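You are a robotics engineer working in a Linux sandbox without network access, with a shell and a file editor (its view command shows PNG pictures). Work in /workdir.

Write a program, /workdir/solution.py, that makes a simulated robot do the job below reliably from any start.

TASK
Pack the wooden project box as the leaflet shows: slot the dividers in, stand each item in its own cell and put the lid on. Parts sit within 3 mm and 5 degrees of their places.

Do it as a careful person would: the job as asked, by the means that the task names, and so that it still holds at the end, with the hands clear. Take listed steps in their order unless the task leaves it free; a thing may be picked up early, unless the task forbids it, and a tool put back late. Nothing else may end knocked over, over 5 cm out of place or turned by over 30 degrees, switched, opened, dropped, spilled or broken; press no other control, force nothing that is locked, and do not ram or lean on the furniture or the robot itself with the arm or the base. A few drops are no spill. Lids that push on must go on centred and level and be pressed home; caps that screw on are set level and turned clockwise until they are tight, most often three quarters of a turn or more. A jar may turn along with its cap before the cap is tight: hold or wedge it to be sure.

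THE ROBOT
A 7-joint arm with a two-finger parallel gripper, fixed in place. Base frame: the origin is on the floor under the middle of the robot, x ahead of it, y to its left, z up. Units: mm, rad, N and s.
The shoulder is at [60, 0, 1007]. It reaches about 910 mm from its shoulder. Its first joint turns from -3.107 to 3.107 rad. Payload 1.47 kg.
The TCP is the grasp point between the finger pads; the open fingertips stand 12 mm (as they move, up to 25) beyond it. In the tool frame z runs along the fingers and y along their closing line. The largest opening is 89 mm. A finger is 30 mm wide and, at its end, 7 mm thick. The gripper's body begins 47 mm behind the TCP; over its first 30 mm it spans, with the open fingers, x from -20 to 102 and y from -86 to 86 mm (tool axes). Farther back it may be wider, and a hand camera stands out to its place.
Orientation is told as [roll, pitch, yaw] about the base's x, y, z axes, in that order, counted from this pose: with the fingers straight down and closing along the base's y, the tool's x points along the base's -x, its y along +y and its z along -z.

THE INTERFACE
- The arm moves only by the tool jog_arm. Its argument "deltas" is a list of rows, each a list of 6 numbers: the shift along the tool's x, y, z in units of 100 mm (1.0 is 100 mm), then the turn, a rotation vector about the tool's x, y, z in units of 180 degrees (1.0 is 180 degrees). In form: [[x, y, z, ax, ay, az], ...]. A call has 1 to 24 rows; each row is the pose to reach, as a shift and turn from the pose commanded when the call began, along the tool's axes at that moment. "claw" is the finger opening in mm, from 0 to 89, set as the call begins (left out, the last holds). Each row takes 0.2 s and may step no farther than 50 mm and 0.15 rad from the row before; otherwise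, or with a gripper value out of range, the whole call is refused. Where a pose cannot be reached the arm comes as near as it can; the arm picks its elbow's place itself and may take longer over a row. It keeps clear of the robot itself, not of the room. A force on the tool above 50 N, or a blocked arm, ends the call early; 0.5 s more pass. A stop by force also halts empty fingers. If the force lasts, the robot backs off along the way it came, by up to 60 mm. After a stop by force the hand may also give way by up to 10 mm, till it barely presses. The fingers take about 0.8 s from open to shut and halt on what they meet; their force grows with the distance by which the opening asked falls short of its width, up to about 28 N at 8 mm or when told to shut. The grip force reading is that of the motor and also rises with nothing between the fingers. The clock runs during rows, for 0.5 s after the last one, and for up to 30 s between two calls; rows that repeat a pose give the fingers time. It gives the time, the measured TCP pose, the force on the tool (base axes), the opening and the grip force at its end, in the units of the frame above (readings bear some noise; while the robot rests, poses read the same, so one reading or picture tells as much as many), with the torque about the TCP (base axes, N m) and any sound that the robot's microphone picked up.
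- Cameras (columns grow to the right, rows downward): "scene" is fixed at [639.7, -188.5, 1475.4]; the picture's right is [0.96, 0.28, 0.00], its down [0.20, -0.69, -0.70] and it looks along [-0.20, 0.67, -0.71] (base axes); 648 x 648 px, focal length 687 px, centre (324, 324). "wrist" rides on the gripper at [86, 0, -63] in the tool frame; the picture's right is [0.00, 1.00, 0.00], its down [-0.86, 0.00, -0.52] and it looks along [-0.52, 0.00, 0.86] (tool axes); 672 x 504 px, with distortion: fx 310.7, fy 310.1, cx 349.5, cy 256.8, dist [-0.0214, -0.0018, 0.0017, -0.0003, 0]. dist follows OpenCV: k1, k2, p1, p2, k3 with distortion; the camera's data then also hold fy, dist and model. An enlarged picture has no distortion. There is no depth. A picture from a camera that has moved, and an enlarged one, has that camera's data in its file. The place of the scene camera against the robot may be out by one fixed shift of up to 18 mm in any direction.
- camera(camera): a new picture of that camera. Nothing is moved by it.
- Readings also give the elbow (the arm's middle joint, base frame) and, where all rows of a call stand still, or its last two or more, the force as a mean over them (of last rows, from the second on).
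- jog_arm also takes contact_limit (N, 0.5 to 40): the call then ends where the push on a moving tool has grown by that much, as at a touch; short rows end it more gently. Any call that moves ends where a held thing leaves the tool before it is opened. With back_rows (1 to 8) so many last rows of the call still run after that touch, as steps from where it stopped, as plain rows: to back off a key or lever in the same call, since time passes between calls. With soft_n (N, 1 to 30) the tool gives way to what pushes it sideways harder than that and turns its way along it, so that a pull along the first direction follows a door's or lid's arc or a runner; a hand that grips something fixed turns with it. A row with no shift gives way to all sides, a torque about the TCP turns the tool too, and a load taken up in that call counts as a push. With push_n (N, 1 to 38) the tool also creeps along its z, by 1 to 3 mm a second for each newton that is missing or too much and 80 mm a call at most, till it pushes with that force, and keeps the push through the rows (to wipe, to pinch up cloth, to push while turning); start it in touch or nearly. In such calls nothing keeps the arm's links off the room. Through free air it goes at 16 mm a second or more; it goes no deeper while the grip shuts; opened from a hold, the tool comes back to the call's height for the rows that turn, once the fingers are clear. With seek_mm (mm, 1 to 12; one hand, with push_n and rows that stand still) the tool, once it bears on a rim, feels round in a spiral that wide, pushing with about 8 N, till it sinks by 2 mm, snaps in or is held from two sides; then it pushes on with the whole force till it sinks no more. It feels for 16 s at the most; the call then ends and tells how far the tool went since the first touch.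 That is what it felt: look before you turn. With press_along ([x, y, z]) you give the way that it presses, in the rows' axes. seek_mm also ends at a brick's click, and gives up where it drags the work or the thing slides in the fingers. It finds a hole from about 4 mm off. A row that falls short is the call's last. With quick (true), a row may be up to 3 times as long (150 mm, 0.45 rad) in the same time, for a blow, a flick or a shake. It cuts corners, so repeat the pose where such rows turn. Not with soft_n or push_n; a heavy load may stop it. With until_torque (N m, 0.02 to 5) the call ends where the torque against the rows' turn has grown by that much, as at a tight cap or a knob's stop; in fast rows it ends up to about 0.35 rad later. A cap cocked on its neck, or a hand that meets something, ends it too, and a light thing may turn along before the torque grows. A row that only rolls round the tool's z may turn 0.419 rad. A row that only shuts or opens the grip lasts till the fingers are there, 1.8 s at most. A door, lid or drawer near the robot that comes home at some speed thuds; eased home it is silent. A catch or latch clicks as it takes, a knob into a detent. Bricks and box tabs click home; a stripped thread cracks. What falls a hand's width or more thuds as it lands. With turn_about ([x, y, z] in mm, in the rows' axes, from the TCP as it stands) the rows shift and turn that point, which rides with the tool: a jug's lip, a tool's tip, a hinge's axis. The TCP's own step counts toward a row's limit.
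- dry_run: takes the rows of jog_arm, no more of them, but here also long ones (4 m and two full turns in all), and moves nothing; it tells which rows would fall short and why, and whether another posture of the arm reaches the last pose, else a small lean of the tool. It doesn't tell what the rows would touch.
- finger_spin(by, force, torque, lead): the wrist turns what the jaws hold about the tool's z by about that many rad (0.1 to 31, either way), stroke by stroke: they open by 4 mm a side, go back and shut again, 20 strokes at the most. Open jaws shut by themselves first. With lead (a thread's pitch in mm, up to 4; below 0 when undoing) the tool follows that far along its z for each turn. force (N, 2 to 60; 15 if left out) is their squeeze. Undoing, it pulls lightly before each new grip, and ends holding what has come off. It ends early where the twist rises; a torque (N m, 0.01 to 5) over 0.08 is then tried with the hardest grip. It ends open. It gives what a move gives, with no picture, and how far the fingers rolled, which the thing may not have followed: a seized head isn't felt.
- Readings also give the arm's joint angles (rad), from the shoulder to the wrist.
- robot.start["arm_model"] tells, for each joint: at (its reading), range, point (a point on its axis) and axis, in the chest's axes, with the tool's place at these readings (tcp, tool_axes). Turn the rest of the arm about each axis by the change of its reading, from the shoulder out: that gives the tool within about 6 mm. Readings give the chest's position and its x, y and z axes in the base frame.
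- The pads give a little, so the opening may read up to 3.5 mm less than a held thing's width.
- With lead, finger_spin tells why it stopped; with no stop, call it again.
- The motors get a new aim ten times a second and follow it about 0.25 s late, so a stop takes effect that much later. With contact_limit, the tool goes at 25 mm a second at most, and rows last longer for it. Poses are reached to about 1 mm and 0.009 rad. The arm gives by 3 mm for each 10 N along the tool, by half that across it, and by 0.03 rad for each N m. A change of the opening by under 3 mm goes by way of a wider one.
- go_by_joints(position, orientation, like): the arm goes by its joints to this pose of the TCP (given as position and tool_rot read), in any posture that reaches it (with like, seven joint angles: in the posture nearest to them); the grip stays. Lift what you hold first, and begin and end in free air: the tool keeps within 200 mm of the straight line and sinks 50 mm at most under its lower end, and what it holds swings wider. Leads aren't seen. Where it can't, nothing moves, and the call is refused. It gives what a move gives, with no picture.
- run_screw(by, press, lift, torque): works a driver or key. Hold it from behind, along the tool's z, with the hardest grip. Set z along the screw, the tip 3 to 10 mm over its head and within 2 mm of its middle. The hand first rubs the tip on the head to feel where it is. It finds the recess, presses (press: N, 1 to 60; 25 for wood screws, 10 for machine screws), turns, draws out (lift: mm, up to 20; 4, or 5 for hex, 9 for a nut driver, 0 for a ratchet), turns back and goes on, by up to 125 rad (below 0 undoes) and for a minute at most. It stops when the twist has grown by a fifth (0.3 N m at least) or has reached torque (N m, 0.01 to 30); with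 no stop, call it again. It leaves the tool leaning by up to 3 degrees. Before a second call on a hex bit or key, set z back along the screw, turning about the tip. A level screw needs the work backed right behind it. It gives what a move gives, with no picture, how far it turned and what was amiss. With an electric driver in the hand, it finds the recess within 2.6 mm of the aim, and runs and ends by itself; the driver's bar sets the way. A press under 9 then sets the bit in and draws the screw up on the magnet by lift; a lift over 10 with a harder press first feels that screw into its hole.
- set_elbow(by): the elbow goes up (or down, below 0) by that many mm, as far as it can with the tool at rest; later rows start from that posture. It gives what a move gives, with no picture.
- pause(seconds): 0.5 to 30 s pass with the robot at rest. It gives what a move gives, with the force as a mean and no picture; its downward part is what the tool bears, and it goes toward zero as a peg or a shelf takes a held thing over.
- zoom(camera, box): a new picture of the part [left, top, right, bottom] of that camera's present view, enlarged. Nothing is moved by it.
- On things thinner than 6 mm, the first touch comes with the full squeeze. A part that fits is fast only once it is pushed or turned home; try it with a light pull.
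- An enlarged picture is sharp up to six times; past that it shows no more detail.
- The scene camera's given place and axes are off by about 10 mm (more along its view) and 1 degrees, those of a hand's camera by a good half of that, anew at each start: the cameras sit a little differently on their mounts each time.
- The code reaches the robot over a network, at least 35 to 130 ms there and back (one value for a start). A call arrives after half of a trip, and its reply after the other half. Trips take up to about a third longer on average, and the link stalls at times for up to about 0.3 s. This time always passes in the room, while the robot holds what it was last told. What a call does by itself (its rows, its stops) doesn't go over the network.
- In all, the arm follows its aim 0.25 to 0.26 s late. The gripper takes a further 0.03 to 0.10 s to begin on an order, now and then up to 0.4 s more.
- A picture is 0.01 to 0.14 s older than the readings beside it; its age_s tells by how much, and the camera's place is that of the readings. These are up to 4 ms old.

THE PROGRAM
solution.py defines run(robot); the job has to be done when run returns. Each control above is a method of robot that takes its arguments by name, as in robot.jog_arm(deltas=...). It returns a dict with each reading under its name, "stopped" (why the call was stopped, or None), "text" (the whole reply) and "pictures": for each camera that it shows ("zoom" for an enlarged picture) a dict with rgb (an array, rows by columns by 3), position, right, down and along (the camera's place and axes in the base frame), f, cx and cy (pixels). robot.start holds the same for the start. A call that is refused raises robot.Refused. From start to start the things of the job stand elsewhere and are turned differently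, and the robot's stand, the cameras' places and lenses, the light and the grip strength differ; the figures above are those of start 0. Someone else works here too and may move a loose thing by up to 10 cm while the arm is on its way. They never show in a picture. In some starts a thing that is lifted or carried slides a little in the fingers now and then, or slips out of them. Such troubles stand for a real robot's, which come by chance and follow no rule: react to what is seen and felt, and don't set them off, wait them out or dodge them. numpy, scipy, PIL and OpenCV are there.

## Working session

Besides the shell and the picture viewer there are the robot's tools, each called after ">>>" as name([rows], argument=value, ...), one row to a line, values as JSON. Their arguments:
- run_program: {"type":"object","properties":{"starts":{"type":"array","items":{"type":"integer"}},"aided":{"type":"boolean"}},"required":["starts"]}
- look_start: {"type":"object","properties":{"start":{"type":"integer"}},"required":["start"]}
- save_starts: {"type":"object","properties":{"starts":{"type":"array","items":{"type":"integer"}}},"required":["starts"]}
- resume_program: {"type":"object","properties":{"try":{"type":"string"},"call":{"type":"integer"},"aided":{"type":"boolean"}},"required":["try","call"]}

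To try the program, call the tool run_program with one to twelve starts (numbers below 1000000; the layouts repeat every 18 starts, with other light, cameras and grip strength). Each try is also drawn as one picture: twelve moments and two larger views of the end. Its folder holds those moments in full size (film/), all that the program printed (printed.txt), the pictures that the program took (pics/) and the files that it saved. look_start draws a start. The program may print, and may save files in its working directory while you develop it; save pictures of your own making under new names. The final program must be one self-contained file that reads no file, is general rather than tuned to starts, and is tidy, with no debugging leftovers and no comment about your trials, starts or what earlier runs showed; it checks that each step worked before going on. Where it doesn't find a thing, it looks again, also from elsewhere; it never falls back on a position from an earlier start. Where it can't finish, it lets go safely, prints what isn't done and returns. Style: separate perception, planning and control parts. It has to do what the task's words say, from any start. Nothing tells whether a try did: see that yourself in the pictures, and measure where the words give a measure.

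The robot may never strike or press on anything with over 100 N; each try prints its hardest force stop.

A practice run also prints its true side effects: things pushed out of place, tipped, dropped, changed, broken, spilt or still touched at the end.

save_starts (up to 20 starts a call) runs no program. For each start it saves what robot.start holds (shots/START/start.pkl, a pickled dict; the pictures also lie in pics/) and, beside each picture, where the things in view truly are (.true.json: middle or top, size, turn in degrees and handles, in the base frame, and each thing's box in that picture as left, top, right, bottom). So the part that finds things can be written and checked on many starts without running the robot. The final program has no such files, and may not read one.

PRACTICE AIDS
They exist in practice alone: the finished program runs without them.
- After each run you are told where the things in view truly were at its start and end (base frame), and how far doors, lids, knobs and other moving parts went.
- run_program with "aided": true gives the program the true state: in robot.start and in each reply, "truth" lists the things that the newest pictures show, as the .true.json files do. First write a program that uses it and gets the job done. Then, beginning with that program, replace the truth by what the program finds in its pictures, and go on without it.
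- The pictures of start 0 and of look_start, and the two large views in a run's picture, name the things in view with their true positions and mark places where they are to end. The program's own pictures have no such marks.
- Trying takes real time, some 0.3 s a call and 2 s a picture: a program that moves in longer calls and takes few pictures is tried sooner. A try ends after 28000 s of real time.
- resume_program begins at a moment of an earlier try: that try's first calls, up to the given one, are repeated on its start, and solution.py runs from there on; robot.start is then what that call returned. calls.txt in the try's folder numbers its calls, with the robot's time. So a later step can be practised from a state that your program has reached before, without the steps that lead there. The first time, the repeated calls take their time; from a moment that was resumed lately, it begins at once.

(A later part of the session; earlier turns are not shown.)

```bash
cd /workdir && cat src/20_see.py
```

```text
# ----------------------------------------------------------------------------------------
# Perception: search pictures for a shape, then fit its edges
# ----------------------------------------------------------------------------------------

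OPPONENT = np.float32([[0.33, 0.34, 0.33], [1, -1, 0], [0.35, 0.35, -0.7]])
DIRECTIONS = 12
BOARD_COLOUR = np.float32([185, 150, 95])

# Brightness, redness and yellowness of each paint in light that gives the board its colour
# above, and by how much each of the three varies.
PAINTS = {
    "red": ((4.40, 0.75, 0.37), (0.28, 0.18, 0.08)),
    "orange": ((4.75, 0.48, 0.63), (0.27, 0.07, 0.11)),
    "blue": ((4.46, -0.09, -0.26), (0.27, 0.11, 0.15)),
    "black": ((4.12, 0.09, 0.15), (0.27, 0.06, 0.10)),
    "cream": ((5.02, 0.15, 0.28), (0.22, 0.025, 0.035)),
    "green": ((4.21, -0.42, 0.23), (0.27, 0.15, 0.07)),
    "purple": ((4.37, 0.40, -0.14), (0.25, 0.09, 0.08)),
    "teal": ((4.44, -0.64, -0.13), (0.25, 0.18, 0.08)),
    "yellow": ((4.75, 0.28, 0.77), (0.33, 0.05, 0.11)),
    "brass": ((4.88, 0.24, 0.64), (0.38, 0.06, 0.09)),
    "steel": ((5.19, 0.04, 0.12), (0.25, 0.04, 0.06)),
    "rosewood": ((4.15, 0.36, 0.36), (0.22, 0.09, 0.08)),
    "beech": ((5.10, 0.20, 0.35), (0.22, 0.04, 0.05)),
    "maple": ((4.55, 0.27, 0.43), (0.40, 0.075, 0.08)),
    "lit maple": ((5.10, 0.18, 0.33), (0.28, 0.05, 0.05)),
    "walnut": ((4.15, 0.40, 0.49), (0.30, 0.06, 0.07)),
    "lit walnut": ((4.62, 0.36, 0.44), (0.28, 0.05, 0.06)),
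    "paper": ((5.30, 0.06, 0.15), (0.20, 0.04, 0.05)),
}


def tones(rgb, black):
    """Logarithmic brightness, redness and yellowness."""
    return cv2.transform(cv2.log(rgb.astype(np.float32) + black), OPPONENT)


def sample(image, pixels, interpolation=cv2.INTER_LINEAR):
    return cv2.remap(image, pixels.astype(np.float32), None, interpolation)


def thinned(rows, count):
    return rows[np.linspace(0, len(rows) - 1, count).astype(int)] if len(rows) > count else rows


class Camera:
    """What is learnt of a camera: how it is off its told place, and its colour balance."""

    def __init__(self, shift, angle):
        self.spread = np.repeat([shift, angle], 3)
        self.error = np.zeros(6)
        self.gain = np.ones(3, np.float32)

    @property
    def offset(self):
        return frame(self.error[:3], turn(self.error[3:]))


class View:
    """One picture, with the hand that may block parts of it."""

    def __init__(self, picture, camera, hand):
        self.rgb, self.camera, self.hand = np.asarray(picture["rgb"], np.uint8), camera, hand
        self.f, self.centre = picture["f"], np.array([picture["cx"], picture["cy"]]) - 0.5
        self.size = np.array(self.rgb.shape[1::-1])
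        axes = np.array([picture["right"], picture["down"], picture["along"]]).T
        self.told = frame(picture["position"], Rotation.from_matrix(axes).as_matrix())
        self.tones = cv2.GaussianBlur(tones(self.rgb, 60), (0, 0), 0.8)
        self.maps, self.heeded = {}, np.ones(self.rgb.shape[:2], np.float32)

    @property
    def pose(self):
        return self.told @ self.camera.offset

    @property
    def eye(self):
        return to_world(self.told, self.camera.error[:3])

    def project(self, points):
        local = to_local(self.pose, points)
        return local[..., :2] / np.maximum(local[..., 2:], 1) * self.f + self.centre

    def unblocked(self, points, blockers):
        seen = np.ones(len(points), bool)
        for thing in blockers:
            seen[seen] = ~thing.hides(self.eye, points[seen], 0.7)
        return seen

    def shows(self, points, blockers=()):
        """Which points lie in the picture, hidden neither by the hand nor by the blockers."""
        pixels = self.project(points)
        inside = ((pixels > 5) & (pixels < self.size - 6)).all(-1)
        return inside & self.unblocked(points, (self.hand, *blockers))

    def edges_of(self, thing, visible):
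        """Points, tangents, brighter sides and apparent lengths of the thing's visible edges."""
        rows = thing.shape.edges(to_local(thing.pose, self.eye))
        points = to_world(thing.pose, rows[:, :3])
        seen = visible(points)
        points, rows, rotation = points[seen], rows[seen], thing.pose[:3, :3]
        tangents = rows[:, 3:6] @ rotation.T
        lengths = np.linalg.norm(np.cross(unit(points - self.eye), tangents), axis=1)
        return points, tangents, rows[:, 6:9] @ rotation.T * (rotation[2, 2] > 0.8), lengths

    def patches_of(self, thing):
        """For each paint that the thing turns toward the camera, some points that bear it."""
        patches = thing.shape.patches(to_local(thing.pose, self.eye), thing.pose[2, :3])
        return {paint: to_world(thing.pose, thinned(spots, 24))
                for paint, spots in patches.items() if len(spots)}

    def corners(self, thing, margin=0):
        """The pixels of the eight corners of each of the thing's blocks."""
        points = [lattice(*zip(low - margin, high + margin)) for low, high in thing.shape.blocks]
        return np.int32(self.project(to_world(thing.pose, points)).clip(-1e4, 1e4).round())

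    def apart_from(self, things):
        """The same view, blind to the straight edges of these things and to the leaflet's print."""
        view = copy.copy(self)
        view.maps, view.heeded = {}, self.heeded.copy()
        along_all_edges = [0, 1, 3, 2, 0, 4, 5, 1, 5, 7, 3, 7, 6, 2, 6, 4]
        for thing in things:
            for corners in () if thing.shape.is_round else self.corners(thing):
                cv2.polylines(view.heeded, [corners[along_all_edges]], False, 0, 3)
                if thing.shape is LEAFLET:
                    cv2.fillConvexPoly(view.heeded, cv2.convexHull(corners), 0)
        return view

    def free(self):
        """1 for each pixel that the hand leaves free."""
        mask = np.ones(self.rgb.shape[:2], np.uint8)
        for corners in self.corners(self.hand, 1):
            cv2.fillConvexPoly(mask, cv2.convexHull(corners), 0)
        return mask

    def segments(self):
        """The rays to the two ends of each of the picture's longest straight edges."""
        grey = np.uint8(np.clip((self.tones[..., 0] - 4.3) * 190, 0, 255))
        ends = cv2.createLineSegmentDetector(cv2.LSD_REFINE_STD, quant=0.8).detect(grey)[0]
        ends = np.zeros((0, 2, 2)) if ends is None else ends.reshape(-1, 2, 2)
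        columns, rows = np.int32(np.linspace(ends[:, 0], ends[:, 1], 9).clip(0, self.size - 1)).T
        ends = ends[(self.free * self.heeded)[rows, columns].mean(1) > 0.4]
        ends = ends[np.argsort(-np.linalg.norm(ends[:, 1] - ends[:, 0], axis=1))[:130]]
        rays = np.concatenate([(ends - self.centre) / self.f, np.ones((len(ends), 2, 1))], -1)
        return rays @ self.pose[:3, :3].T

    def edge_map(self, slack):
        """For each direction, one under the other: is such an edge within slack pixels?"""
        if slack not in self.maps:
            gx, gy = (cv2.Sobel(self.tones, cv2.CV_32F, *d, scale=1 / 8) for d in ((1, 0), (0, 1)))
            xx, xy, yy = (cv2.transform(g, np.ones((1, 3))) for g in (gx * gx, gx * gy, gy * gy))
            energy = xx + yy + 1e-9
            strength = self.heeded * energy / (cv2.dilate(energy, np.ones((3, 3))) + 0.014 ** 2)
            disc = cv2.getStructuringElement(cv2.MORPH_ELLIPSE, (2 * slack + 1,) * 2)
            layers = []
            for angle in np.arange(DIRECTIONS) * np.pi / DIRECTIONS:
                c, s = float(np.cos(angle)), float(np.sin(angle))
                across = (s * s * xx - 2 * c * s * xy + c * c * yy) / energy
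                layer = 1 + 254 * strength * cv2.pow(across, 6)
                layers.append(cv2.dilate(layer.astype(np.uint8), disc) * self.free)
            self.maps[slack] = np.vstack(layers)
        return self.maps[slack]

    def paint_map(self, paint):
        """How like the paint each pixel is."""
        if paint not in self.maps:
            mean, spread = np.float32(PAINTS[paint])
            off = (tones(cv2.blur(self.rgb, (3, 3)) * self.camera.gain, 20) - mean) / spread
            likeness = 1 / (1 + (cv2.transform(off * off, np.ones((1, 3))) / 8) ** 2)
            self.maps[paint] = (1 + 254 * likeness).astype(np.uint8) * self.free
        return self.maps[paint]

    def tally(self, image, points, weights, shifts, layers=0):
        """For each shift of the points: the weighted sum of a map, and the weight in the picture."""
        pose = self.pose
        a, b = np.float32(to_local(pose, points)), np.float32(shifts @ pose[:3, :3])
        scale = np.float32(self.f) / np.maximum(a[:, 2, None] + b[:, 2], 1)
        u, v = ((a[:, i, None] + b[:, i]) * scale + np.float32(self.centre[i]) for i in (0, 1))
        u[(v < 0) | (v > self.size[1] - 1)] = -1
        v += np.float32(np.reshape(layers, (-1, 1)) * self.size[1])
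        values = cv2.remap(image, u, v, cv2.INTER_NEAREST)
        return np.array([np.float32(weights) @ values / 255, np.float32(weights) @ (values > 0)])


def likeness(thing, views, shifts, slack, blockers=()):
    """How well the thing's edges and paints match the views (0 to 1), for each shift of it."""
    edges, paints = np.zeros((2, len(shifts))), {}
    for view in views:
        points, tangents, _, lengths = view.edges_of(thing, lambda p: view.unblocked(p, blockers))
        if len(points) < 8:
            continue
        keep = thinned(np.arange(len(points)), 90)
        share = min(1.0, len(points) / 50)
        points, tangents, lengths = points[keep], tangents[keep], lengths[keep]
        du, dv = (view.project(points + tangents) - view.project(points)).T
        layers = np.round(np.arctan2(dv, du) / np.pi * DIRECTIONS) % DIRECTIONS
        pixels = max(1, round(slack * view.f / (view.eye[2] - thing.pose[2, 3])))
        edges += view.tally(view.edge_map(pixels), points, share * lengths / lengths.sum(),
                            shifts, layers)
        for paint, spots in view.patches_of(thing).items():
            paints[paint] = paints.get(paint, 0) + view.tally(
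                view.paint_map(paint), spots, view.unblocked(spots, blockers), shifts)
    score = edges[0] / (edges[1] + 0.1)
    for matched, seen in paints.values():
        score *= ((matched + 0.5) / (seen + 2)) ** (0.7 / np.sqrt(len(paints)))
    return score


def search(shape, rotations, views, centre, span, step, blockers=(), count=3, heights=(0,)):
    """The best few (score, thing) with one of the rotations, within span of the centre."""
    offsets = np.arange(-span, span + step / 2, step)
    shifts = lattice(offsets, offsets, heights)
    return best([best_shift(centred(shape, centre, rotation), views, shifts, step, blockers)
                 for rotation in rotations], count)


def best_shift(thing, views, shifts, step, blockers=()):
    """The (score, thing) of the best of the shifts; among like ones that is the least."""
    lengths = np.linalg.norm(shifts, axis=1)
    scores = likeness(thing, views, shifts, 0.5 * step, blockers)
    i = (scores * (1 - 0.03 * lengths / (lengths.max() + 1))).argmax()
    return scores[i], Thing(thing.shape, shifted(thing.pose, shifts[i]))


def climb(thing, views, blockers):
    """The (score, thing) after shifting and turning it every way while the match improves."""
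    shape = thing.shape
    levers = [np.linalg.norm(np.cross(shape.skin - shape.middle, axis), axis=1).max()
              for axis in np.eye(3)]
    turns = np.diag(np.reciprocal(levers))[:2 if shape.is_round else 3]
    for step in (3, 3, 2.5, 2, 1.5):
        rotations = [thing.pose[:3, :3] @ turn(1.3 * step * t) for t in (ANY, *turns, *-turns)]
        score, thing = search(shape, rotations, views, thing.middle, 2 * step, step, blockers,
                              heights=step * np.arange(-2, 3))[0]
    return score, thing


def straight_edges(views, low, high):
    """Middle and direction of straight edges that two views show between these heights."""
    found = []
    for a, b in itertools.combinations(views, 2):
        ends = []
        for near, far in ((a, b), (b, a)):
            planes = np.cross(far.segments[:, 0], far.segments[:, 1])
            depths = (planes @ (far.eye - near.eye)) / (near.segments @ planes.T + 1e-9)
            ends.append(near.eye + near.segments[:, None] * depths.transpose(0, 2, 1)[..., None])
        first, second = ends[0].reshape(-1, 2, 3), ends[1].transpose(1, 0, 2, 3).reshape(-1, 2, 3)
        directions = unit(first[:, 1] - first[:, 0])
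        (a0, a1), (b0, b1) = ((pair * directions[:, None]).sum(-1).T for pair in (first, second))
        shared, whole = np.minimum(a1, b1) - np.maximum(a0, b0), np.maximum(a1, b1) - np.minimum(a0, b0)
        heights = np.c_[first[..., 2], second[..., 2]]
        good = (shared > 25) & (whole < 240) & ((heights > low) & (heights < high)).all(1)
        found += zip((shared ** 3 / whole ** 2.5)[good], first[good].mean(1), directions[good])
    return [entry[1:] for entry in best(found, len(found))]


def divider_along(shape, edge, views):
    """The best (score, thing) for a divider that has its top or its foot on a straight edge."""
    middle, direction = edge
    shifts = np.outer(np.arange(-90, 91, 3), direction)
    poses = [frame(middle, turn(roll * direction) @ turn_between(EX, direction)) @ frame(-z * EZ)
             for roll in np.radians(range(0, 360, 12)) for z in (0, DIVIDER_HEIGHT)]
    return best([best_shift(Thing(shape, pose), views, shifts, 4) for pose in poses], 1)[0]


def best(scored, count):
    return sorted(scored, key=lambda entry: -entry[0])[:count]


def match_edges(view, thing, reach, blockers):
    """Looks across each edge of the thing for the picture's edge, up to reach mm away."""
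    points, tangents, bright, lengths = view.edges_of(thing, lambda p: view.shows(p, blockers))
    if not len(points):
        return points, points, lengths, lengths, lengths
    rays = points - view.eye
    normals = unit(np.cross(rays, tangents))
    pixel = np.linalg.norm(rays, axis=1)[:, None] / view.f
    spread = np.linspace(-1, 1, 41)
    offsets = spread * np.maximum(reach, 1.5 * pixel)
    ahead, behind = (sum(sample(view.tones, view.project(
        (points + along * tangents)[:, None] + normals[:, None] * (offsets + side * pixel)[..., None]),
        cv2.INTER_CUBIC) for along in (-0.5, 0.5)) / 2 for side in (1, -1))
    sign = np.sign((normals * bright).sum(1))[:, None]
    contrast = np.where(sign != 0, sign * (ahead - behind)[..., 0],
                        np.linalg.norm(ahead - behind, axis=-1))
    peak = (contrast * np.exp(-0.5 * spread ** 2 * (reach > 1))).argmax(1)
    found = (abs(spread[peak]) < 1) & (contrast.max(1) > 0.025)
    return points, normals, offsets[np.arange(len(peak)), peak], lengths * found, lengths


def freedom(shift, rotation=(0, 0, 0), axes=np.eye(3)):
    """The motions that a fit may use, each as large as it is likely to be."""
    return np.kron(np.eye(2), axes) * np.r_[shift, rotation]
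< truncated lines 296-360 >
...enate([x] + [weight * (view.project(points) - pixels).ravel()
                                     for view, pixels, weight in sightings])

    x = least_squares(misfit, np.zeros(10), loss="soft_l1").x
    camera.error = x[:6] * camera.spread
    return fit(Thing(BOX, box_pose(x)), views, freedom([5] * 3, (0, 0, 0.02)),
               (3, 2, 1.2, 0.8, 0.8), blockers, camera)


def find_flat(shape, views, centre, span, blockers=()):
    """Candidates for a level, twofold symmetric shape at any turn within span of centre."""
    rough = search(shape, yawed(np.eye(3), np.arange(0, np.pi, 0.05)), views, centre, span, 5,
                   blockers, 6)
    return best([search(shape, yawed(thing.pose[:3, :3], np.linspace(-0.04, 0.04, 7)), views,
                        thing.middle, 9, 1.5, blockers)[0] for _, thing in rough], 6)


def find_lid(knob, views, tilted):
    """The best (score, thing) for the lid under a knob."""
    tilts = [turn(angle * level(side)) for angle in (0.1, 0.2, 0.3, 0.4)
             for side in np.arange(0, 2 * np.pi, 0.11 / angle) if tilted]
    rotations = [tilt @ spun for tilt in [np.eye(3)] + tilts
                 for spun in yawed(np.eye(3), np.arange(0, np.pi, 0.07))]
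    shifts = lattice((-4, 0, 4), (-4, 0, 4), [0])
    return best([best_shift(Thing(LID, centred(LID.knob, knob.middle, rotation).pose), views,
                            shifts, 6) for rotation in rotations], 1)[0]


def rise(shape, rotation):
    """How high a shape's middle is over its lowest point."""
    return ((shape.middle - shape.skin) @ rotation[2]).max()


def lying(shape):
    """The rotation of a round item that lies on its side, its top toward x."""
    return min((turn(np.radians(tip) * EY) for tip in range(80, 101)),
               key=lambda rotation: rise(shape, rotation))


def quality(thing, views, blockers=()):
    return likeness(thing, views, np.zeros((1, 3)), 1.0, blockers)[0]


def seam_contrast(thing, view):
    """How strongly a fine line shows where the thing has its seam."""
    angles = bearing(to_local(thing.pose, view.eye)) + np.linspace(-1, 1, 60)
    z = thing.shape.seam + np.linspace(-1.6, 1.6, 33)[:, None]
    r = thing.shape.radius_at(z)
    points = np.stack([r * np.cos(angles), r * np.sin(angles), z + 0 * angles], -1)
    band = cv2.blur(sample(view.tones, view.project(to_world(thing.pose, points)))[..., 0], (5, 1))
    below, above = band[6:-6] - band[:-12], band[6:-6] - band[12:]
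    return np.median((np.minimum(abs(below), abs(above)) * (below * above > 0)).max(0))


def right_way_round(thing, views, blockers):
    """The thing or its flipped twin. If both look alike, what stands is taken to be on its foot."""
    shape = thing.shape

    def evidence(twin):
        if shape is LID or (shape.seam or shape in SLATS) and abs(twin.pose[2, 2]) > 0.97:
            return twin.pose[2, 2]
        if shape.seam:
            return sum(seam_contrast(twin, view) for view in views)
        if shape in SLATS:
            return quality(Thing(shape.notches, twin.pose), views, blockers) or 0.3
        return quality(twin, views, blockers) + 0.05 * twin.pose[2, 2]

    return max(thing, thing.flipped, key=evidence)


def paint_in_sight(thing, views, blockers):
    return any(view.shows(spots, blockers).any()
               for view in views for spots in view.patches_of(thing).values())


def tipped_every_way(count=90):
    """Rotations that spread a round shape's axis over all directions."""
    steps = np.arange(count)
    return [turn(np.arccos(1 - (2 * i + 1) / count) * level(2.4 * i)) for i in steps]


SURE = 0.42
CLOSE_ENOUGH, TRUE_ENOUGH = 2.0, np.radians(3.5)
ON_THE_FLOOR = freedom((3, 3, 0.3), (0, 0, 0.03))
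ON_THE_LEVEL = freedom((3, 3, 0), (0, 0, 0.03))
ANY_MOTION = freedom((3, 3, 3), (0.08, 0.08, 0.08))


def fit_in_hand(thing, views, tool):
    """The (quality, thing) of a held thing, which may have slid or swung between the pads."""
    steps = np.arange(-15, 16, 1.5)
    shifts = lattice(steps, [0], steps) @ tool[:3, :3].T
    score = likeness(thing, views, shifts, 1.0) * (1 - np.linalg.norm(shifts, axis=1) / 60)
    thing, _ = fit(Thing(thing.shape, shifted(thing.pose, shifts[score.argmax()])), views,
                   freedom((2, 0.3, 2), (0.005, 0.04, 0.02), tool[:3, :3]), (3, 2, 1, 0.7))
    return quality(thing, views), thing


class Scene:
    """What is known of the things on the table."""

    def __init__(self):
        self.things = {}

    def __getitem__(self, name):
        return self.things[name]

    def others(self, *names):
        return [thing for name, thing in self.things.items() if name not in names]

    def blockers(self, name, thing=None):
        """The things near the named one, or near another pose of it, that could hide it."""
        thing = thing or self[name]
        return [other for other in self.others(name, "board", "table", "leaflet")
                if np.linalg.norm(other.middle - thing.middle)
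                < other.shape.radius + thing.shape.radius + 40]

    def place_of(self, name):
        return self["box"].pose @ PARTS[name][1]

    def in_box(self, point):
        return (abs(to_local(self["box"].pose, point)[:2]) < BOX_INNER[:2]).all()

    def floor_at(self, point):
        """The height of the table, board or box floor under the point."""
        if self.in_box(point):
            return self["box"].pose[2, 3] + BOX_FLOOR
        board = self["board"].pose
        return board[2, 3] + BOARD_THICKNESS * (abs(to_local(board, point)[:2]) < BOARD_HALF).all()

    def balance(self, camera, views):
        """Sets the camera's colour balance by the board round the box."""
        ring = to_world(self["box"].pose, lattice(range(-300, 161, 12), range(-200, 121, 12), [0]))
        colours = [view.rgb[tuple(view.project(ring[view.shows(ring, [self["box"]])])
                                  .astype(int).T[::-1])] for view in views]
        camera.gain = BOARD_COLOUR / np.float32(np.median(np.vstack(colours), axis=0) + 1)

    def find_furniture(self, views):
        """Finds the board under the box and the leaflet behind it."""
        box = self["box"].pose
        _, board = search(BOARD, [box[:3, :3]], views, box[:3, 3] - BOARD.middle, 240, 4)[0]
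        self.things["board"], _ = snap(board, views, 6, freedom((3, 3, 0)))
        self.things["table"] = Thing(TABLE, self["board"].pose)
        leaning = box[:3, :3] @ turn(-LEAFLET_LEAN * EX)
        behind = to_world(box, 2 * BOX_OUTER * EY) + leaning @ LEAFLET.middle
        _, self.things["leaflet"] = search(LEAFLET, [leaning], views, behind, 160, 4)[0]

    def find_rack(self, views):
        box = self["box"].pose
        found = [search(RACK, yawed(box[:3, :3], np.arange(4) * QUARTER), views,
                        to_world(box, spot + RACK.middle), 110, 3)[0]
                 for spot in lattice(range(-300, 301, 150), range(-150, 151, 150), [0])]
        rack, _ = snap(best(found, 1)[0][1], views, 9, ON_THE_FLOOR, np.linspace(-0.1, 0.1, 9))
        if quality(rack, views) > 0.8 * SURE:
            self.things["rack"] = Thing(EMPTY_RACK, rack.pose)
            for slot, (name, shape, _) in enumerate(LONGS + SHORTS):
                self.things[name] = Thing(shape, rack.pose @ frame(rack_slot(slot)))

    def sweep(self, shape, rotations, views, height):
        """The best (score, thing) in each square of the table, its middle at a height over it."""
        board, found = self["board"], []
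        grid = board.middle + lattice(range(-600, 601, 100), range(-600, 601, 100), [height])
        for spot in grid[(abs(to_local(board.pose, grid)[:, :2]) < BOARD_HALF + 140).all(1)]:
            corners = spot + lattice((-50, 0, 50), (-50, 0, 50), [0])
            seeing = [view for view in views if view.shows(corners).any()]
            for floor in {self.floor_at(corner) for corner in corners} if seeing else ():
                found += search(shape, rotations, seeing, np.r_[spot[:2], floor + height], 51, 3,
                                count=1)
        return found

    def explains(self, edge):
        """Whether a straight edge runs along something known."""
        points = edge[0] + np.outer((-15, 0, 15), edge[1])
        board = to_local(self["board"].pose, points)[:, :2]
        return (abs(abs(board) - BOARD_HALF) < 4).all(0).any() or any(
            (abs(thing.distance(points)) < 2).all() for thing in self.others("board", "table"))

    def guesses(self, name, views):
        """Yields groups of rough poses for a part, the likelier ways of resting first."""
        shape, floor = PARTS[name][0], self["box"].pose[2, 3]
        if shape is LID:
            for raised in ([0], range(6, 80, 6)):
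                knobs = [found for height in raised for found in
                         self.sweep(LID.knob, [np.eye(3)], views, height + LID.knob.middle[2])]
                yield [find_lid(knob, views, len(raised) > 1) for _, knob in best(knobs, 6)]
        elif shape.is_round:
            yield self.sweep(shape, [np.eye(3)], views, shape.middle[2])
            yield self.sweep(shape, yawed(lying(shape), np.arange(16) * np.pi / 8), views,
                             rise(shape, lying(shape)))
            for under in filter(None, map(self.things.get, ("box", "rack", "lid"))):
                centre = np.r_[under.middle[:2], floor + 50]
                seeing = [view for view in views if view.shows(centre[None])[0]][:3]
                yield search(shape, tipped_every_way(), seeing, centre, 100, 4, count=30,
                             heights=np.arange(-30, 37, 6)) if len(seeing) > 1 else []
        else:
            edges = (edge for edge in straight_edges(views, floor - 15, floor + 130)
                     if not self.explains(edge))
            yield [divider_along(shape, edge, views) for edge in itertools.islice(edges, 80)]

    def rested(self, thing, ups=(EZ, -EZ, EY, -EY)):
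        """The thing in its nearest way of resting on the floor under it."""
        shape, rotation = thing.shape, thing.pose[:3, :3]
        if shape.is_round:
            tip = lying(shape)[2]
            ups = [EZ, -EZ, abs(tip[0]) * level(bearing(rotation[2])) + tip[2] * EZ]
        rotation = turn_between(rotation @ max(ups, key=lambda up: up @ rotation[2]), EZ) @ rotation
        middle = thing.middle
        middle[2] = self.floor_at(middle) + rise(shape, rotation)
        if shape is LID and self.in_box(middle):
            middle[2] += BOX_RIM - LID_LIP - BOX_FLOOR
        return centred(shape, middle, rotation)

    def overlap(self, name, thing):
        """How deep the thing would reach into the others; very deep if it merges with its like."""
        core = 0.95 * thinned(thing.skin, 200) + 0.05 * thing.middle
        if any((twin.distance(core) < 3).mean() > 0.4 for twin in self.others(name)
               if twin.shape in SLATS and thing.shape in SLATS):
            return np.inf
        return -clearance(core, self.others(name, "leaflet", "rack"), 0)

    def refine(self, name, thing, views, span):
        """The (quality, thing) after fitting it to the views, within span of its pose."""
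        blockers = self.blockers(name, thing)
        angles = np.array([0, 4, -4, 8, -8]) / thing.shape.radius
        _, thing = search(thing.shape, yawed(thing.pose[:3, :3], (0,) if thing.stands else angles),
                          views, thing.middle, span, 1.5, blockers)[0]
        loose, _ = fit(thing, views, ANY_MOTION, (2.5, 2, 2, 1.2, 0.8), blockers)
        resting, _ = fit(self.rested(thing), views, ON_THE_FLOOR, (2.5, 2, 1.2, 0.8), blockers)
        loose, resting = (right_way_round(fitted, views, blockers) for fitted in (loose, resting))
        tries = [(quality(resting, views, blockers), self.rested(resting)),
                 ((0.92 if thing.shape in SLATS else 0.85) * quality(loose, views, blockers), loose)]
        LOG("   refine", name, [(round(float(q), 2), WHERE(self, t)) for q, t in tries])  #D
        return best([(score * (self.overlap(name, fitted) < 3.5), fitted)
                     for score, fitted in tries], 1)[0]

    def find(self, name, views):
        """Searches the views for a part; tells whether it is there."""
        found = [(0, None)]
        if PARTS[name][0] in SLATS:
            views = [view.apart_from(self.others(name, "table")) for view in views]
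        for guesses in self.guesses(name, views):
            guesses = [guess for guess in best(guesses, 30) if self.overlap(name, guess[1]) < 8]
            for score, thing in guesses[:5]:
                if score > max(0.7 * guesses[0][0], 0.4 * SURE):
                    if not thing.stands:
                        _, thing = climb(thing, views, self.blockers(name, thing))
                    score, thing = self.refine(name, thing, views, 3)
                    if paint_in_sight(thing, views, self.blockers(name, thing)):
                        found = best(found + [(score, thing)], 1)
            if found[0][0] > 1.15 * SURE:
                break
        score, thing = found[0]
        LOG("find", name, score, thing and WHERE(self, thing))  #D
        if score > 0.8 * SURE:
            self.things[name] = thing
        return score > 0.8 * SURE

    def take_stock(self, views):
        """Finds anew each loose part that the views do not show where it was."""
        gone = {name: thing for name, thing in self.things.items()
                if name in PARTS and not self.in_box(thing.middle)
                and any(view.shows(thinned(thing.skin, 20)).all() for view in views)
                and quality(thing, views, self.blockers(name, thing)) < 0.7 * SURE}
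        LOG("gone", list(gone))  #D
        for name in gone:
            del self.things[name]
        for name, thing in gone.items():
            if not self.find(name, views):
                self.things[name] = thing

    def move_box(self, box):
        """Notes the box's new pose; what is in it has gone along."""
        motion = box.pose @ inverse(self["box"].pose)
        self.things.update({name: Thing(thing.shape, motion @ thing.pose)
                            for name, thing in self.things.items()
                            if name in PARTS and self.in_box(thing.middle)}, box=box)

    def packed(self, name):
        return name in self.things and self.in_place(name, self[name])

    def in_place(self, name, thing):
        """Whether a thing is at a part's place. Of a divider in grooves, the top edge tells all."""
        shape, pose = thing.shape, inverse(self.place_of(name)) @ thing.pose
        if shape in SLATS:
            off = (to_world(pose, DIVIDER_HEIGHT * EZ) - DIVIDER_HEIGHT * EZ) * (0.05, 1, 1)
            angle = max(np.linalg.norm(pose[1:3, 0]), lean(pose) - 0.3)
        else:
            off = to_world(pose, shape.middle) - shape.middle
            angle = np.hypot(lean(pose), 0 if shape.is_round else pose[1, 0])
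        return np.linalg.norm(off) < CLOSE_ENOUGH and angle < TRUE_ENOUGH
```

```bash
cd /workdir && cat src/40_arm.py x2.py x3.py dev.py mock.py lg.sh ev.sh
```

```text
# ----------------------------------------------------------------------------------------
# Control: the arm and its cameras
# ----------------------------------------------------------------------------------------

class Dropped(Trouble):
    """The fingers have lost what they held."""


class Blocked(Trouble):
    """What the fingers hold does not go where it should."""


class Arm:
    """Moves the tool, and keeps track of the pose last commanded (aim) and the pose measured.

    After a stop other than a touch the aim is known only roughly, till a move by joints.
    """

    def __init__(self, robot):
        self.robot = robot
        self.cameras = {"wrist": Camera(5, 0.01), "scene": Camera(18, 0.02)}
        self.note(robot.start)
        self.aim, self.lost_track = self.pose, True

    def note(self, reply):
        rotation = Rotation.from_euler("xyz", reply["tool_rot"]).as_matrix() @ TOOL_AT_REST
        self.pose = frame(reply["position"], rotation)
        self.opening, self.joints = reply["opening"], np.array(reply["joint angles"])
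        self.force = np.array(reply.get("mean force", reply["force"]))

    def follow(self, poses, **options):
        """Runs through the poses, one to a row; tells whether it got to the last."""
        for first in range(0, len(poses), 24):
            part = poses[first:first + 24]
            steps = [inverse(self.aim) @ pose for pose in part]
            rows = [np.r_[step[:3, 3] / 100, turn_vector(step[:3, :3]) / np.pi].tolist()
                    for step in steps]
            reply = self.robot.jog_arm(deltas=rows, **options)
            self.note(reply)
            options.pop("claw", None)
            cut_short = bool(reply["stopped"]) or "out of reach" in reply["text"]
            self.aim = self.nearest([self.aim] + part) if cut_short else part[-1]
            if cut_short and (gap(self.aim, self.pose)[0] > 3 or "contact_limit" not in options):
                self.aim, self.lost_track = self.pose, True
            LOG("   jog", reply["time_s"], len(rows), options, self.pose[:3, 3].round(1), "err", (self.pose - self.aim)[:3, 3].round(1), (1000 * turn_vector(self.pose[:3, :3] @ self.aim[:3, :3].T)).round(), "F", self.force, reply["torque"], "w", self.opening, reply["grasp_force"], "q", self.joints[2:6].round(1), reply["stopped"] or "", reply["text"].split("chest axes")[1].partition("\n")[2].replace("\n", " ")[:0 if reply["stopped"] else 200], reply.get("heard", ""))  #D
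            if cut_short:
                return False
        return True

    def nearest(self, poses):
        """The pose on the way through the poses that is nearest to the measured one."""
        way = [pose for a, b in zip(poses, poses[1:]) for pose in straight(a, b, 0.2, 0.004)]
        return min([poses[0]] + way, key=lambda pose: np.linalg.norm(
            (pose - self.pose)[:3] * (40, 40, 40, 1)))

    def glide(self, goal, **options):
        """A straight move through free air that starts and ends softly."""
        distance, angle = gap(self.aim, goal)
        return self.follow([blend(self.aim, goal, share) for share in eased(distance, angle)],
                           **options)

    def feel(self, goal, limit, step=4.5):
        """A straight move that ends at a touch; tells whether it got there without one."""
        return self.follow(straight(self.aim, goal, step), contact_limit=limit)

    def wipe(self, shift, push):
        """Moves sideways while the fingers keep pushing on what is under them."""
        self.follow([self.aim] * 5 + straight(self.aim, shifted(self.aim, shift), 6), push_n=push)
        self.aim, self.lost_track = self.pose, True

    def settle(self, goal):
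        """Tries aims round the goal till the measured pose is over it, as the joints allow."""
        for _ in range(6):
            off = (goal - self.pose)[:3, 3] * (1, 1, 0)
            if np.linalg.norm(off) < 0.8:
                break
            self.follow([shifted(self.aim, 0.6 * off)] * 2)

    def fingers(self, opening):
        self.follow([self.aim] * 3, claw=float(np.clip(opening, 0, 89)))

    def go_by_joints(self, pose, like):
        angles = Rotation.from_matrix(pose[:3, :3] @ TOOL_AT_REST).as_euler("xyz")
        reply = self.robot.go_by_joints(position=pose[:3, 3].tolist(),
                                        orientation=angles.tolist(), like=like.tolist())
        self.note(reply)
        self.aim, self.lost_track = (self.pose, True) if reply["stopped"] else (pose, False)

    def view(self, camera, picture):
        return View(picture, self.cameras[camera], Thing(hand_shape(round(self.opening)), self.pose))

    def picture(self, camera, points=None):
        """A picture without distortion, enlarged to the points if any are given."""
        lens = self.robot.start["pictures"][camera]
        size = np.array(np.shape(lens["rgb"])[1::-1])
        low, high = np.zeros(2), size
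        if points is not None:
            pose = self.pose @ CAMERA_ON_TOOL if camera == "wrist" else self.view(camera, lens).told
            local = to_local(pose @ self.cameras[camera].offset, points)
            pixels = local[:, :2] / np.maximum(local[:, 2:], 1) * lens["f"] + (lens["cx"], lens["cy"])
            pixels = np.clip(pixels, 0, size)
            half = size / 2 * np.clip((np.ptp(pixels, axis=0) / size).max(), 0.2, 1)
            centre = np.clip((pixels.min(0) + pixels.max(0)) / 2, half, size - half)
            low, high = centre - half, centre + half
        reply = self.robot.zoom(camera=camera, box=[int(round(v)) for v in (*low, *high)])
        return self.view(camera, reply["pictures"]["zoom"])


_set_down=Packer.set_down; _pack=Packer.pack; _done=set(); _rng=[]
def _sd(self,move):
    arm=self.arm
    if not _rng: _rng.append(np.random.default_rng(SEED+int(abs(arm.robot.start["pictures"]["scene"]["position"][0])*100)))
    r=_rng[0]
    if move.name in DROPS and move.name not in _done and self.scene.in_box(move.target[:3,3]):
        _done.add(move.name); f=min(1,r.uniform(*FRAC))
        self.travel(shifted(self.plan.between(arm.aim,shifted(self.tool_for(move),HOVER*EZ),[f])[0],2*EZ))
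        LOG("DROP",move.name,f,WHERE(self.scene,self.carried)); print("DROP",move.name,round(f,2))
        arm.follow([shifted(arm.aim,k*r.normal(size=3)*(1,1,0)) for k in (1,2,3)],claw=arm.opening+10)
        if PARTS[move.name][0] is not None: arm.glide(shifted(arm.aim,30*EZ))
        arm.fingers(0); self.check_hold()
    return _set_down(self,move)
def _pk(self,name):
    if name==STOP: raise self.arm.robot.Refused("end of test")
    _pack(self,name)
Packer.set_down=_sd; Packer.pack=_pk
DROPS=[n for n,_,_ in LONGS+SHORTS]; STOP="red bottle"; SEED=1; FRAC=(0.0,1.0)
import glob,sys,time,pickle,json
for _f in ['/workdir/devhead.py']+sorted(glob.glob('/workdir/src/*.py')): exec(compile(open(_f).read(),_f,'exec'))
from data import *
np.set_printoptions(suppress=True,linewidth=200,precision=2)
R0=np.diag([-1.,1,-1])
def pviews(s,tags,cam=None):
    if cam is None:
        cam=Camera(5,.01); cam.error=np.array(MOUNTS[s])*[1,1,1,.01,.01,.01]
    out=[]
    for l in probe(s):
        if l['tag'] in tags or l['tag'].rstrip('0123456789') in tags:
            v=View(l['pic'],cam,Thing(hand_shape(round(l['opening'])),frame(l['pos'],Rotation.from_euler('xyz',l['rot']).as_matrix()@R0))); v.tag=l['tag']; v.truth=l['truth']; out.append(v)
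    return out
def draw(v,things,k=1,crop=None,blockers=(),size=None,text=None):
    o=np.zeros(2)
    if crop is not None:
        c=v.project(crop[0]); r=crop[1]*v.f/to_local(v.pose,crop[0])[2]; k=size/(2*r); o=c-r; sz=(size,size)
    else: sz=tuple(int(x) for x in v.size*k)
    im=cv2.warpAffine(v.rgb,np.array([[k,0,-k*o[0]],[0,k,-k*o[1]]],float),sz,flags=cv2.INTER_CUBIC)
    for t in things:
        for p in (v.project(v.edges_of(t,lambda p:v.shows(p,blockers))[0])-o)*k:
            cv2.circle(im,(int(round(p[0])),int(round(p[1]))),1 if min(sz)>400 else 0,(0,255,0),-1)
    if text: cv2.putText(im,text,(3,13),0,.45,(255,255,255),1)
    return im
def show(ims,n,name='a'):
    h=max(i.shape[0] for i in ims); w=max(i.shape[1] for i in ims)
    ims=[np.pad(i,((0,h-i.shape[0]),(0,w-i.shape[1]),(0,0))) for i in ims]
    while len(ims)%n: ims.append(ims[0]*0)
    cv2.imwrite(f'/workdir/v/{name}.png',np.vstack([np.hstack(ims[i:i+n]) for i in range(0,len(ims),n)])[...,::-1])
def true_items(s):
    T=[t for t in truth(s) if 'divider' not in t['name']]; out={}
    for (name,shape,_),t in zip(sum(ROWS,[]),T):
        if not t['tilt']: out[name]=Thing(shape,frame([*t['centre'][:2],t['foot_top_z'][0]]))
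    return out
def cal(s):
    cam=Camera(5,.01); cam.error,P=pickle.load(open(f'/workdir/v/cal{s}.pkl','rb')); return cam,Thing(BOX,P)
def world(s):
    W=Scene(); sh=dict(box=BOX,board=BOARD,table=TABLE,leaflet=LEAFLET,rack=EMPTY_RACK); sh.update({n:p[0] for n,p in PARTS.items()})
    W.things={n:Thing(sh[n],P) for n,P in pickle.load(open(f'/workdir/v/world{s}.pkl','rb')).items()}; return W
def dry(W,P,quiet=True,names=PARTS):
    for n in names:
        for k in range(5):
            t=time.time()
            try: m=P.next_move(n)
            except Trouble: print(n,'NO MOVE',time.time()-t); W.things[n]=Thing(W[n].shape,W.place_of(n)); break
            W.things[m.name]=Thing(W[m.name].shape,m.target); d=lambda s:f"tilt {np.degrees(np.arccos(-s.tool[2,2].clip(-1,1))):.0f} roll {np.degrees(s.tool[2,1]):.0f} tw {np.degrees(P.arm.twist(s.tool)):.0f} op {s.opening:.0f} c {s.cost:.2f}"
            done=W.packed(n)
            if not(quiet and done and k==0 and m.cost<2.5): print(f"  {m.name:16} w {m.grip.width:.0f} g {m.grip.cost:.2f} | {d(m.pick)} | {d(m.place)} | {WHERE(W,W[m.name])} {time.time()-t:.1f}s")
            if done: break
def rec(run):
    out=[]; f=open(glob.glob(f'/workdir/runs/{run}*/rec.pkl')[0],'rb')
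    while True:
        try: out.append(pickle.load(f))
        except Exception: return out
def rpose(R,n):
    while 'position' not in R[n][2]: n-=1
    r=R[n][2]; return frame(r['position'],Rotation.from_euler('xyz',r['tool_rot']).as_matrix()@R0), r['opening']
def rview(R,n,cam):
    p=dict(R[n][2]['pictures']['zoom']); p['rgb']=cv2.imdecode(p['rgb'],-1); P,o=rpose(R,n)
    return View(p,cam,Thing(hand_shape(round(o),R[n][1]['camera']=='scene'),P))
def zooms(R,a,b): return [n for n in range(a,min(b+1,len(R))) if R[n][0]=='zoom']
def states(run):
    out=[]; f=open(glob.glob(f'/workdir/runs/{run}*/state.pkl')[0],'rb')
    while True:
        try: out.append(pickle.load(f))
        except Exception: return out
def state(run,n):
    _,poses,cams=[s for s in states(run) if s[0]<=n][-1]
    W=Scene(); sh=dict(box=BOX,board=BOARD,table=TABLE,leaflet=LEAFLET,rack=EMPTY_RACK); sh.update({n:p[0] for n,p in PARTS.items()})
    W.things={n:Thing(sh[n],P) for n,P in poses.items()}; C={"wrist": Camera(5, 0.01), "scene": Camera(18, 0.02)}
    for k in C: C[k].error,C[k].gain=cams[k]
    return W,C
def lrec(run):
    out=[]; f=open(glob.glob(f'/workdir/runs/{run}*/rec.pkl')[0],'rb')
    while True:
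        try: r=pickle.load(f); r[2].pop('pictures',0); out.append(r)
        except Exception: return out
def prec(run,ns):
    out=[]; f=open(glob.glob(f'/workdir/runs/{run}*/rec.pkl')[0],'rb')
    while len(out)<=max(ns):
        try: r=pickle.load(f)
        except Exception: break
        if len(out) not in ns: r[2].pop('pictures',0)
        out.append(r)
    return out
def vws(run,a,b,cam=None):
    W,C=state(run,max(a,30)); R=prec(run,range(a,b+1))
    V=[]
    for n in zooms(R,a,b):
        if cam in (None,R[n][1]['camera']): V.append(rview(R,n,C[R[n][1]['camera']])); V[-1].n=n
    return V
def quiet():
    global LOG
    LOG=lambda *a:0
"""Runs the job logic against a crude stand-in robot, to catch coding errors."""
from dev import *
import builtins
class Fake:
    class Refused(Exception): pass
    def __init__(s,st): s.start=st; s.P=frame(st['position'],R0); s.o=89; s.pk=None
    def rep(s,stopped=None):
        return {'position':s.P[:3,3].tolist(),'tool_rot':Rotation.from_matrix(s.P[:3,:3]@R0).as_euler('xyz').tolist(),'opening':s.o,'joint angles':[0]*7,'force':[0,0,0],'stopped':stopped,'text':'chest axes\n','time_s':0,'torque':0,'grasp_force':0}
    def jog_arm(s,deltas,claw=None,contact_limit=None):
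        assert 0<len(deltas)<=24; P0=s.P; last=np.eye(4)
        if claw is not None: s.o=claw if claw else s.w
        for d in np.array(deltas):
            T=frame(d[:3]*100,turn(d[3:]*np.pi)); g=gap(T,last); assert g[0]<=50 and g[1]<=.15,g; last=T; s.P=P0@T
            if contact_limit and s.pk.held and (s.P@s.pk.hold)[2,3]<s.z: return s.rep('touch')
        return s.rep()
    def go_by_joints(s,position,orientation,like): s.P=frame(position,Rotation.from_euler('xyz',orientation).as_matrix()@R0); return s.rep()
    def zoom(s,camera,box):
        C=s.P@CAMERA_ON_TOOL; return {'pictures':{'zoom':dict(s.start['pictures']['wrist'],position=C[:3,3],right=C[:3,0],down=C[:3,1],along=C[:3,2])}}
def mock(s,edit=None,names=None):
    F=Fake(start(s)); p=Packer(F); F.pk=p
    def survey():
        p.scene.things.update(world(s).things); p.unfold(1.)
        for n in PARTS:
            if names and n not in names: p.scene.things[n]=Thing(PARTS[n][0],p.scene.place_of(n))
        if edit: edit(p.scene)
    p.survey=survey
    ref=p.scene.refine
    p.scene.refine=lambda n,t,v,sp:(ref(n,t,v,sp) and 1,t)
    pick=p.pick
    def pk(m): F.w=m.grip.width-.5; F.z=m.target[2,3]; pick(m)
    p.pick=pk
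    g=Packer.pick.__globals__; ff=g['fit']
    g['fit']=lambda t,*a,**k:(ff(t,*a,**k) and t,1)
    g['find_flat']=lambda *a:[(1,p.scene['box'])]
    g['fit_in_hand']=lambda t,*a:(1,t)
    g['LOG']=lambda *a: a[0] in('move','TROUBLE') and print(*a)
    p.pack_all(); p.finish(); print('undone',p.undone())
if __name__=='__main__':
    def ed(W): W.things['short divider 3']=Thing(SHORT,W['box'].pose@frame((180,-130,1.5),turn(1.4*EZ)@turn(QUARTER*EX)))
    mock(8,ed,['short divider 3','lid'] +ITEMS)
#!/bin/sh
# lg.sh run from to
awk -v a=$2 -v b=$3 '$1>=a && $1<=b' /workdir/runs/$1/log.txt | grep -v "   refine" | sed -e "s/{'contact_limit': \([0-9.]*\)}/L\1/; s/stopped in row \([0-9]*\): the force on the tool changed.*/TOUCH \1/; s/; the commanded.*//; s/  */ /g; s/\[ /[/g; s/ \]/]/g; s/{} //; s/ q \[[^]]*\]//" | cut -c1-190
#!/bin/sh
# ev.sh run from to : events only
awk -v a=${2:-0} -v b=${3:-9999} '$1>=a && $1<=b' /workdir/runs/$1/log.txt | grep -v "   refine\|   jog\| posture\|gone \[\]\| pressed True" | sed 's/ divider//; s/  */ /g' | cut -c1-130
```

```bash
cd /workdir && sed -n 294,362p src/20_see.py; ls runs | tail -20; sh ev.sh $(ls runs | grep '^013' | sed -n 4p) 230 330
```

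```text
    """The motions that a fit may use, each as large as it is likely to be."""
    return np.kron(np.eye(2), axes) * np.r_[shift, rotation]


def fit(thing, views, motions, reaches=(4, 2, 1, 0.7), blockers=(), calibrate=None):
    """Moves the thing till its edges lie on those in the views; may calibrate a camera too.

    Returns the thing at its new pose and the share of its edges that were found there.
    """
    moved, share = np.zeros(6), 0.0
    for reach in reaches:
        middle, rows = thing.middle, []
        for view in views:
            points, normals, offsets, weights, lengths = match_edges(view, thing, reach, blockers)
            own = np.c_[normals, np.cross(points - middle, normals)] @ motions
            axes = view.pose[:3, :3]
            mount = -np.c_[normals @ axes, np.cross(points - view.eye, normals) @ axes]
            rows.append(np.c_[own, mount * view.camera.spread * (view.camera is calibrate),
                              offsets, weights, lengths])
        rows = np.vstack(rows)
        slopes, (offsets, weights, lengths) = rows[:, :12], rows[:, 12:].T
        so_far = np.r_[moved, calibrate.error / calibrate.spread if calibrate else np.zeros(6)]
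        change = np.zeros(12)
        for scale in np.geomspace(reach, max(reach / 4, 0.2), 8):
            trust = weights / (scale ** 2 + (slopes @ change - offsets) ** 2) / 4
            change = np.linalg.solve(slopes.T @ (slopes * trust[:, None]) + np.eye(12),
                                     slopes.T @ (trust * offsets) - so_far)
        moved += change[:6]
        twist = motions @ change[:6]
        thing = Thing(thing.shape, frame(middle + twist[:3], turn(twist[3:]))
                      @ shifted(thing.pose, -middle))
        if calibrate:
            calibrate.error = calibrate.error + change[6:] * calibrate.spread
        share = weights[abs(slopes @ change - offsets) < 0.7 * reach].sum() / (lengths.sum() + 3)
    return thing, share


def yawed(rotation, angles):
    return [turn(angle * EZ) @ rotation for angle in angles]


def snap(thing, views, span, motions, angles=(0,), blockers=()):
    """A fine search within span of the thing's pose, then a fit."""
    _, thing = search(thing.shape, yawed(thing.pose[:3, :3], angles), views, thing.middle,
                      span, 1.5, blockers)[0]
    return fit(thing, views, motions, (2.5, 2, 1.2, 0.8), blockers)


def calibrate(camera, views, box, blockers=()):
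    """Finds the box's pose and the camera's error that explain all the views together."""
    corners = lattice(*zip(BOX.low, BOX.high))
    sightings = []
    for view in views:
        ray = unit(box.middle - view.eye)
        tries = [snap(Thing(BOX, shifted(box.pose, depth * ray)), [view], 36,
                      freedom([10] * 3, [0.015] * 3), (-0.025, 0, 0.025), blockers)
                 for depth in (-8, 0, 8)]
        seen, share = max(tries, key=lambda entry: entry[1])
        sightings.append((view, view.project(to_world(seen.pose, corners)), share ** 2))

    def box_pose(x):
        return frame(box.pose[:3, 3] + 20 * x[6:9], turn(0.05 * x[9] * EZ) @ box.pose[:3, :3])

    def misfit(x):
        camera.error = x[:6] * camera.spread
        points = to_world(box_pose(x), corners)
        return np.concatenate([x] + [weight * (view.project(points) - pixels).ravel()
                                     for view, pixels, weight in sightings])

008_start24
008_start35
009_start19
009_start22
009_start35
010_start20
010_start24
011_start20
011_start24
012_start1
012_start2
012_start4
012_start5
012_start7
013_start1
013_start2
013_start3
013_start4
013_start5
013_start7
234 confirm short 1 2 0.78 [-52.7 -3.2 5.0] lean 0.0 yaw 90.2
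236 confirm short 2 1 0.81 [262.7 -161.2 0.0] lean 0.0 yaw -0.4
238 move short 2 w 3.00 tilt 0.00 0.00 cost 0.19 to [0.0 0.0 5.0] lean 0.0 yaw 90.0
240 confirm short 2 1 0.86 [264.2 -161.3 0.0] lean 0.0 yaw -0.4
243 grip short 2 3.00 3.00
245 DROP short 2 0.89 [29.6 -17.5 91.5] lean 0.2 yaw 80.0
248 TROUBLE short 2 it slipped out of the fingers
254 find short 2 0.48 [32.0 -6.7 53.2] lean 94.7 yaw 83.0
258 confirm short 2 2 0.75 [31.9 -7.1 51.1] lean 92.1 yaw 82.8
258 move short 2 w 36.00 tilt 16.37 0.00 cost 0.13 to [32.0 0.0 71.7] lean 90.0 yaw 90.0
263 grip short 2 35.90 36.00
266 watch [-1.1 -2.8 0.0] lean 0.0 yaw 0.4 0.92
272 box again [-0.1 0.6 0.0] lean 0.0 yaw -0.1 [404.37 334.68 749.4 ] 0.38
272 TROUBLE short 2 the box was not found again
285 confirm short 2 3 0.28 [115.6 -7.1 106.9] lean 76.2 yaw 82.9
291 find short 2 0.44 [91.3 2.7 49.9] lean 89.8 yaw -90.6
297 confirm short 2 3 0.78 [91.6 -0.5 51.3] lean 91.0 yaw -90.7
297 move short 2 w 36.00 tilt 17.18 0.00 cost 3.60 to [32.0 -0.0 71.7] lean 90.0 yaw 90.0
302 grip short 2 36.20 36.00
305 watch [0.3 -1.3 0.0] lean 0.0 yaw -0.8 0.86
312 box again [-1.0 -0.2 0.0] lean 0.0 yaw 0.0 [403.12 333.21 749.4 ] 0.73
312 cpu 66.43
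```

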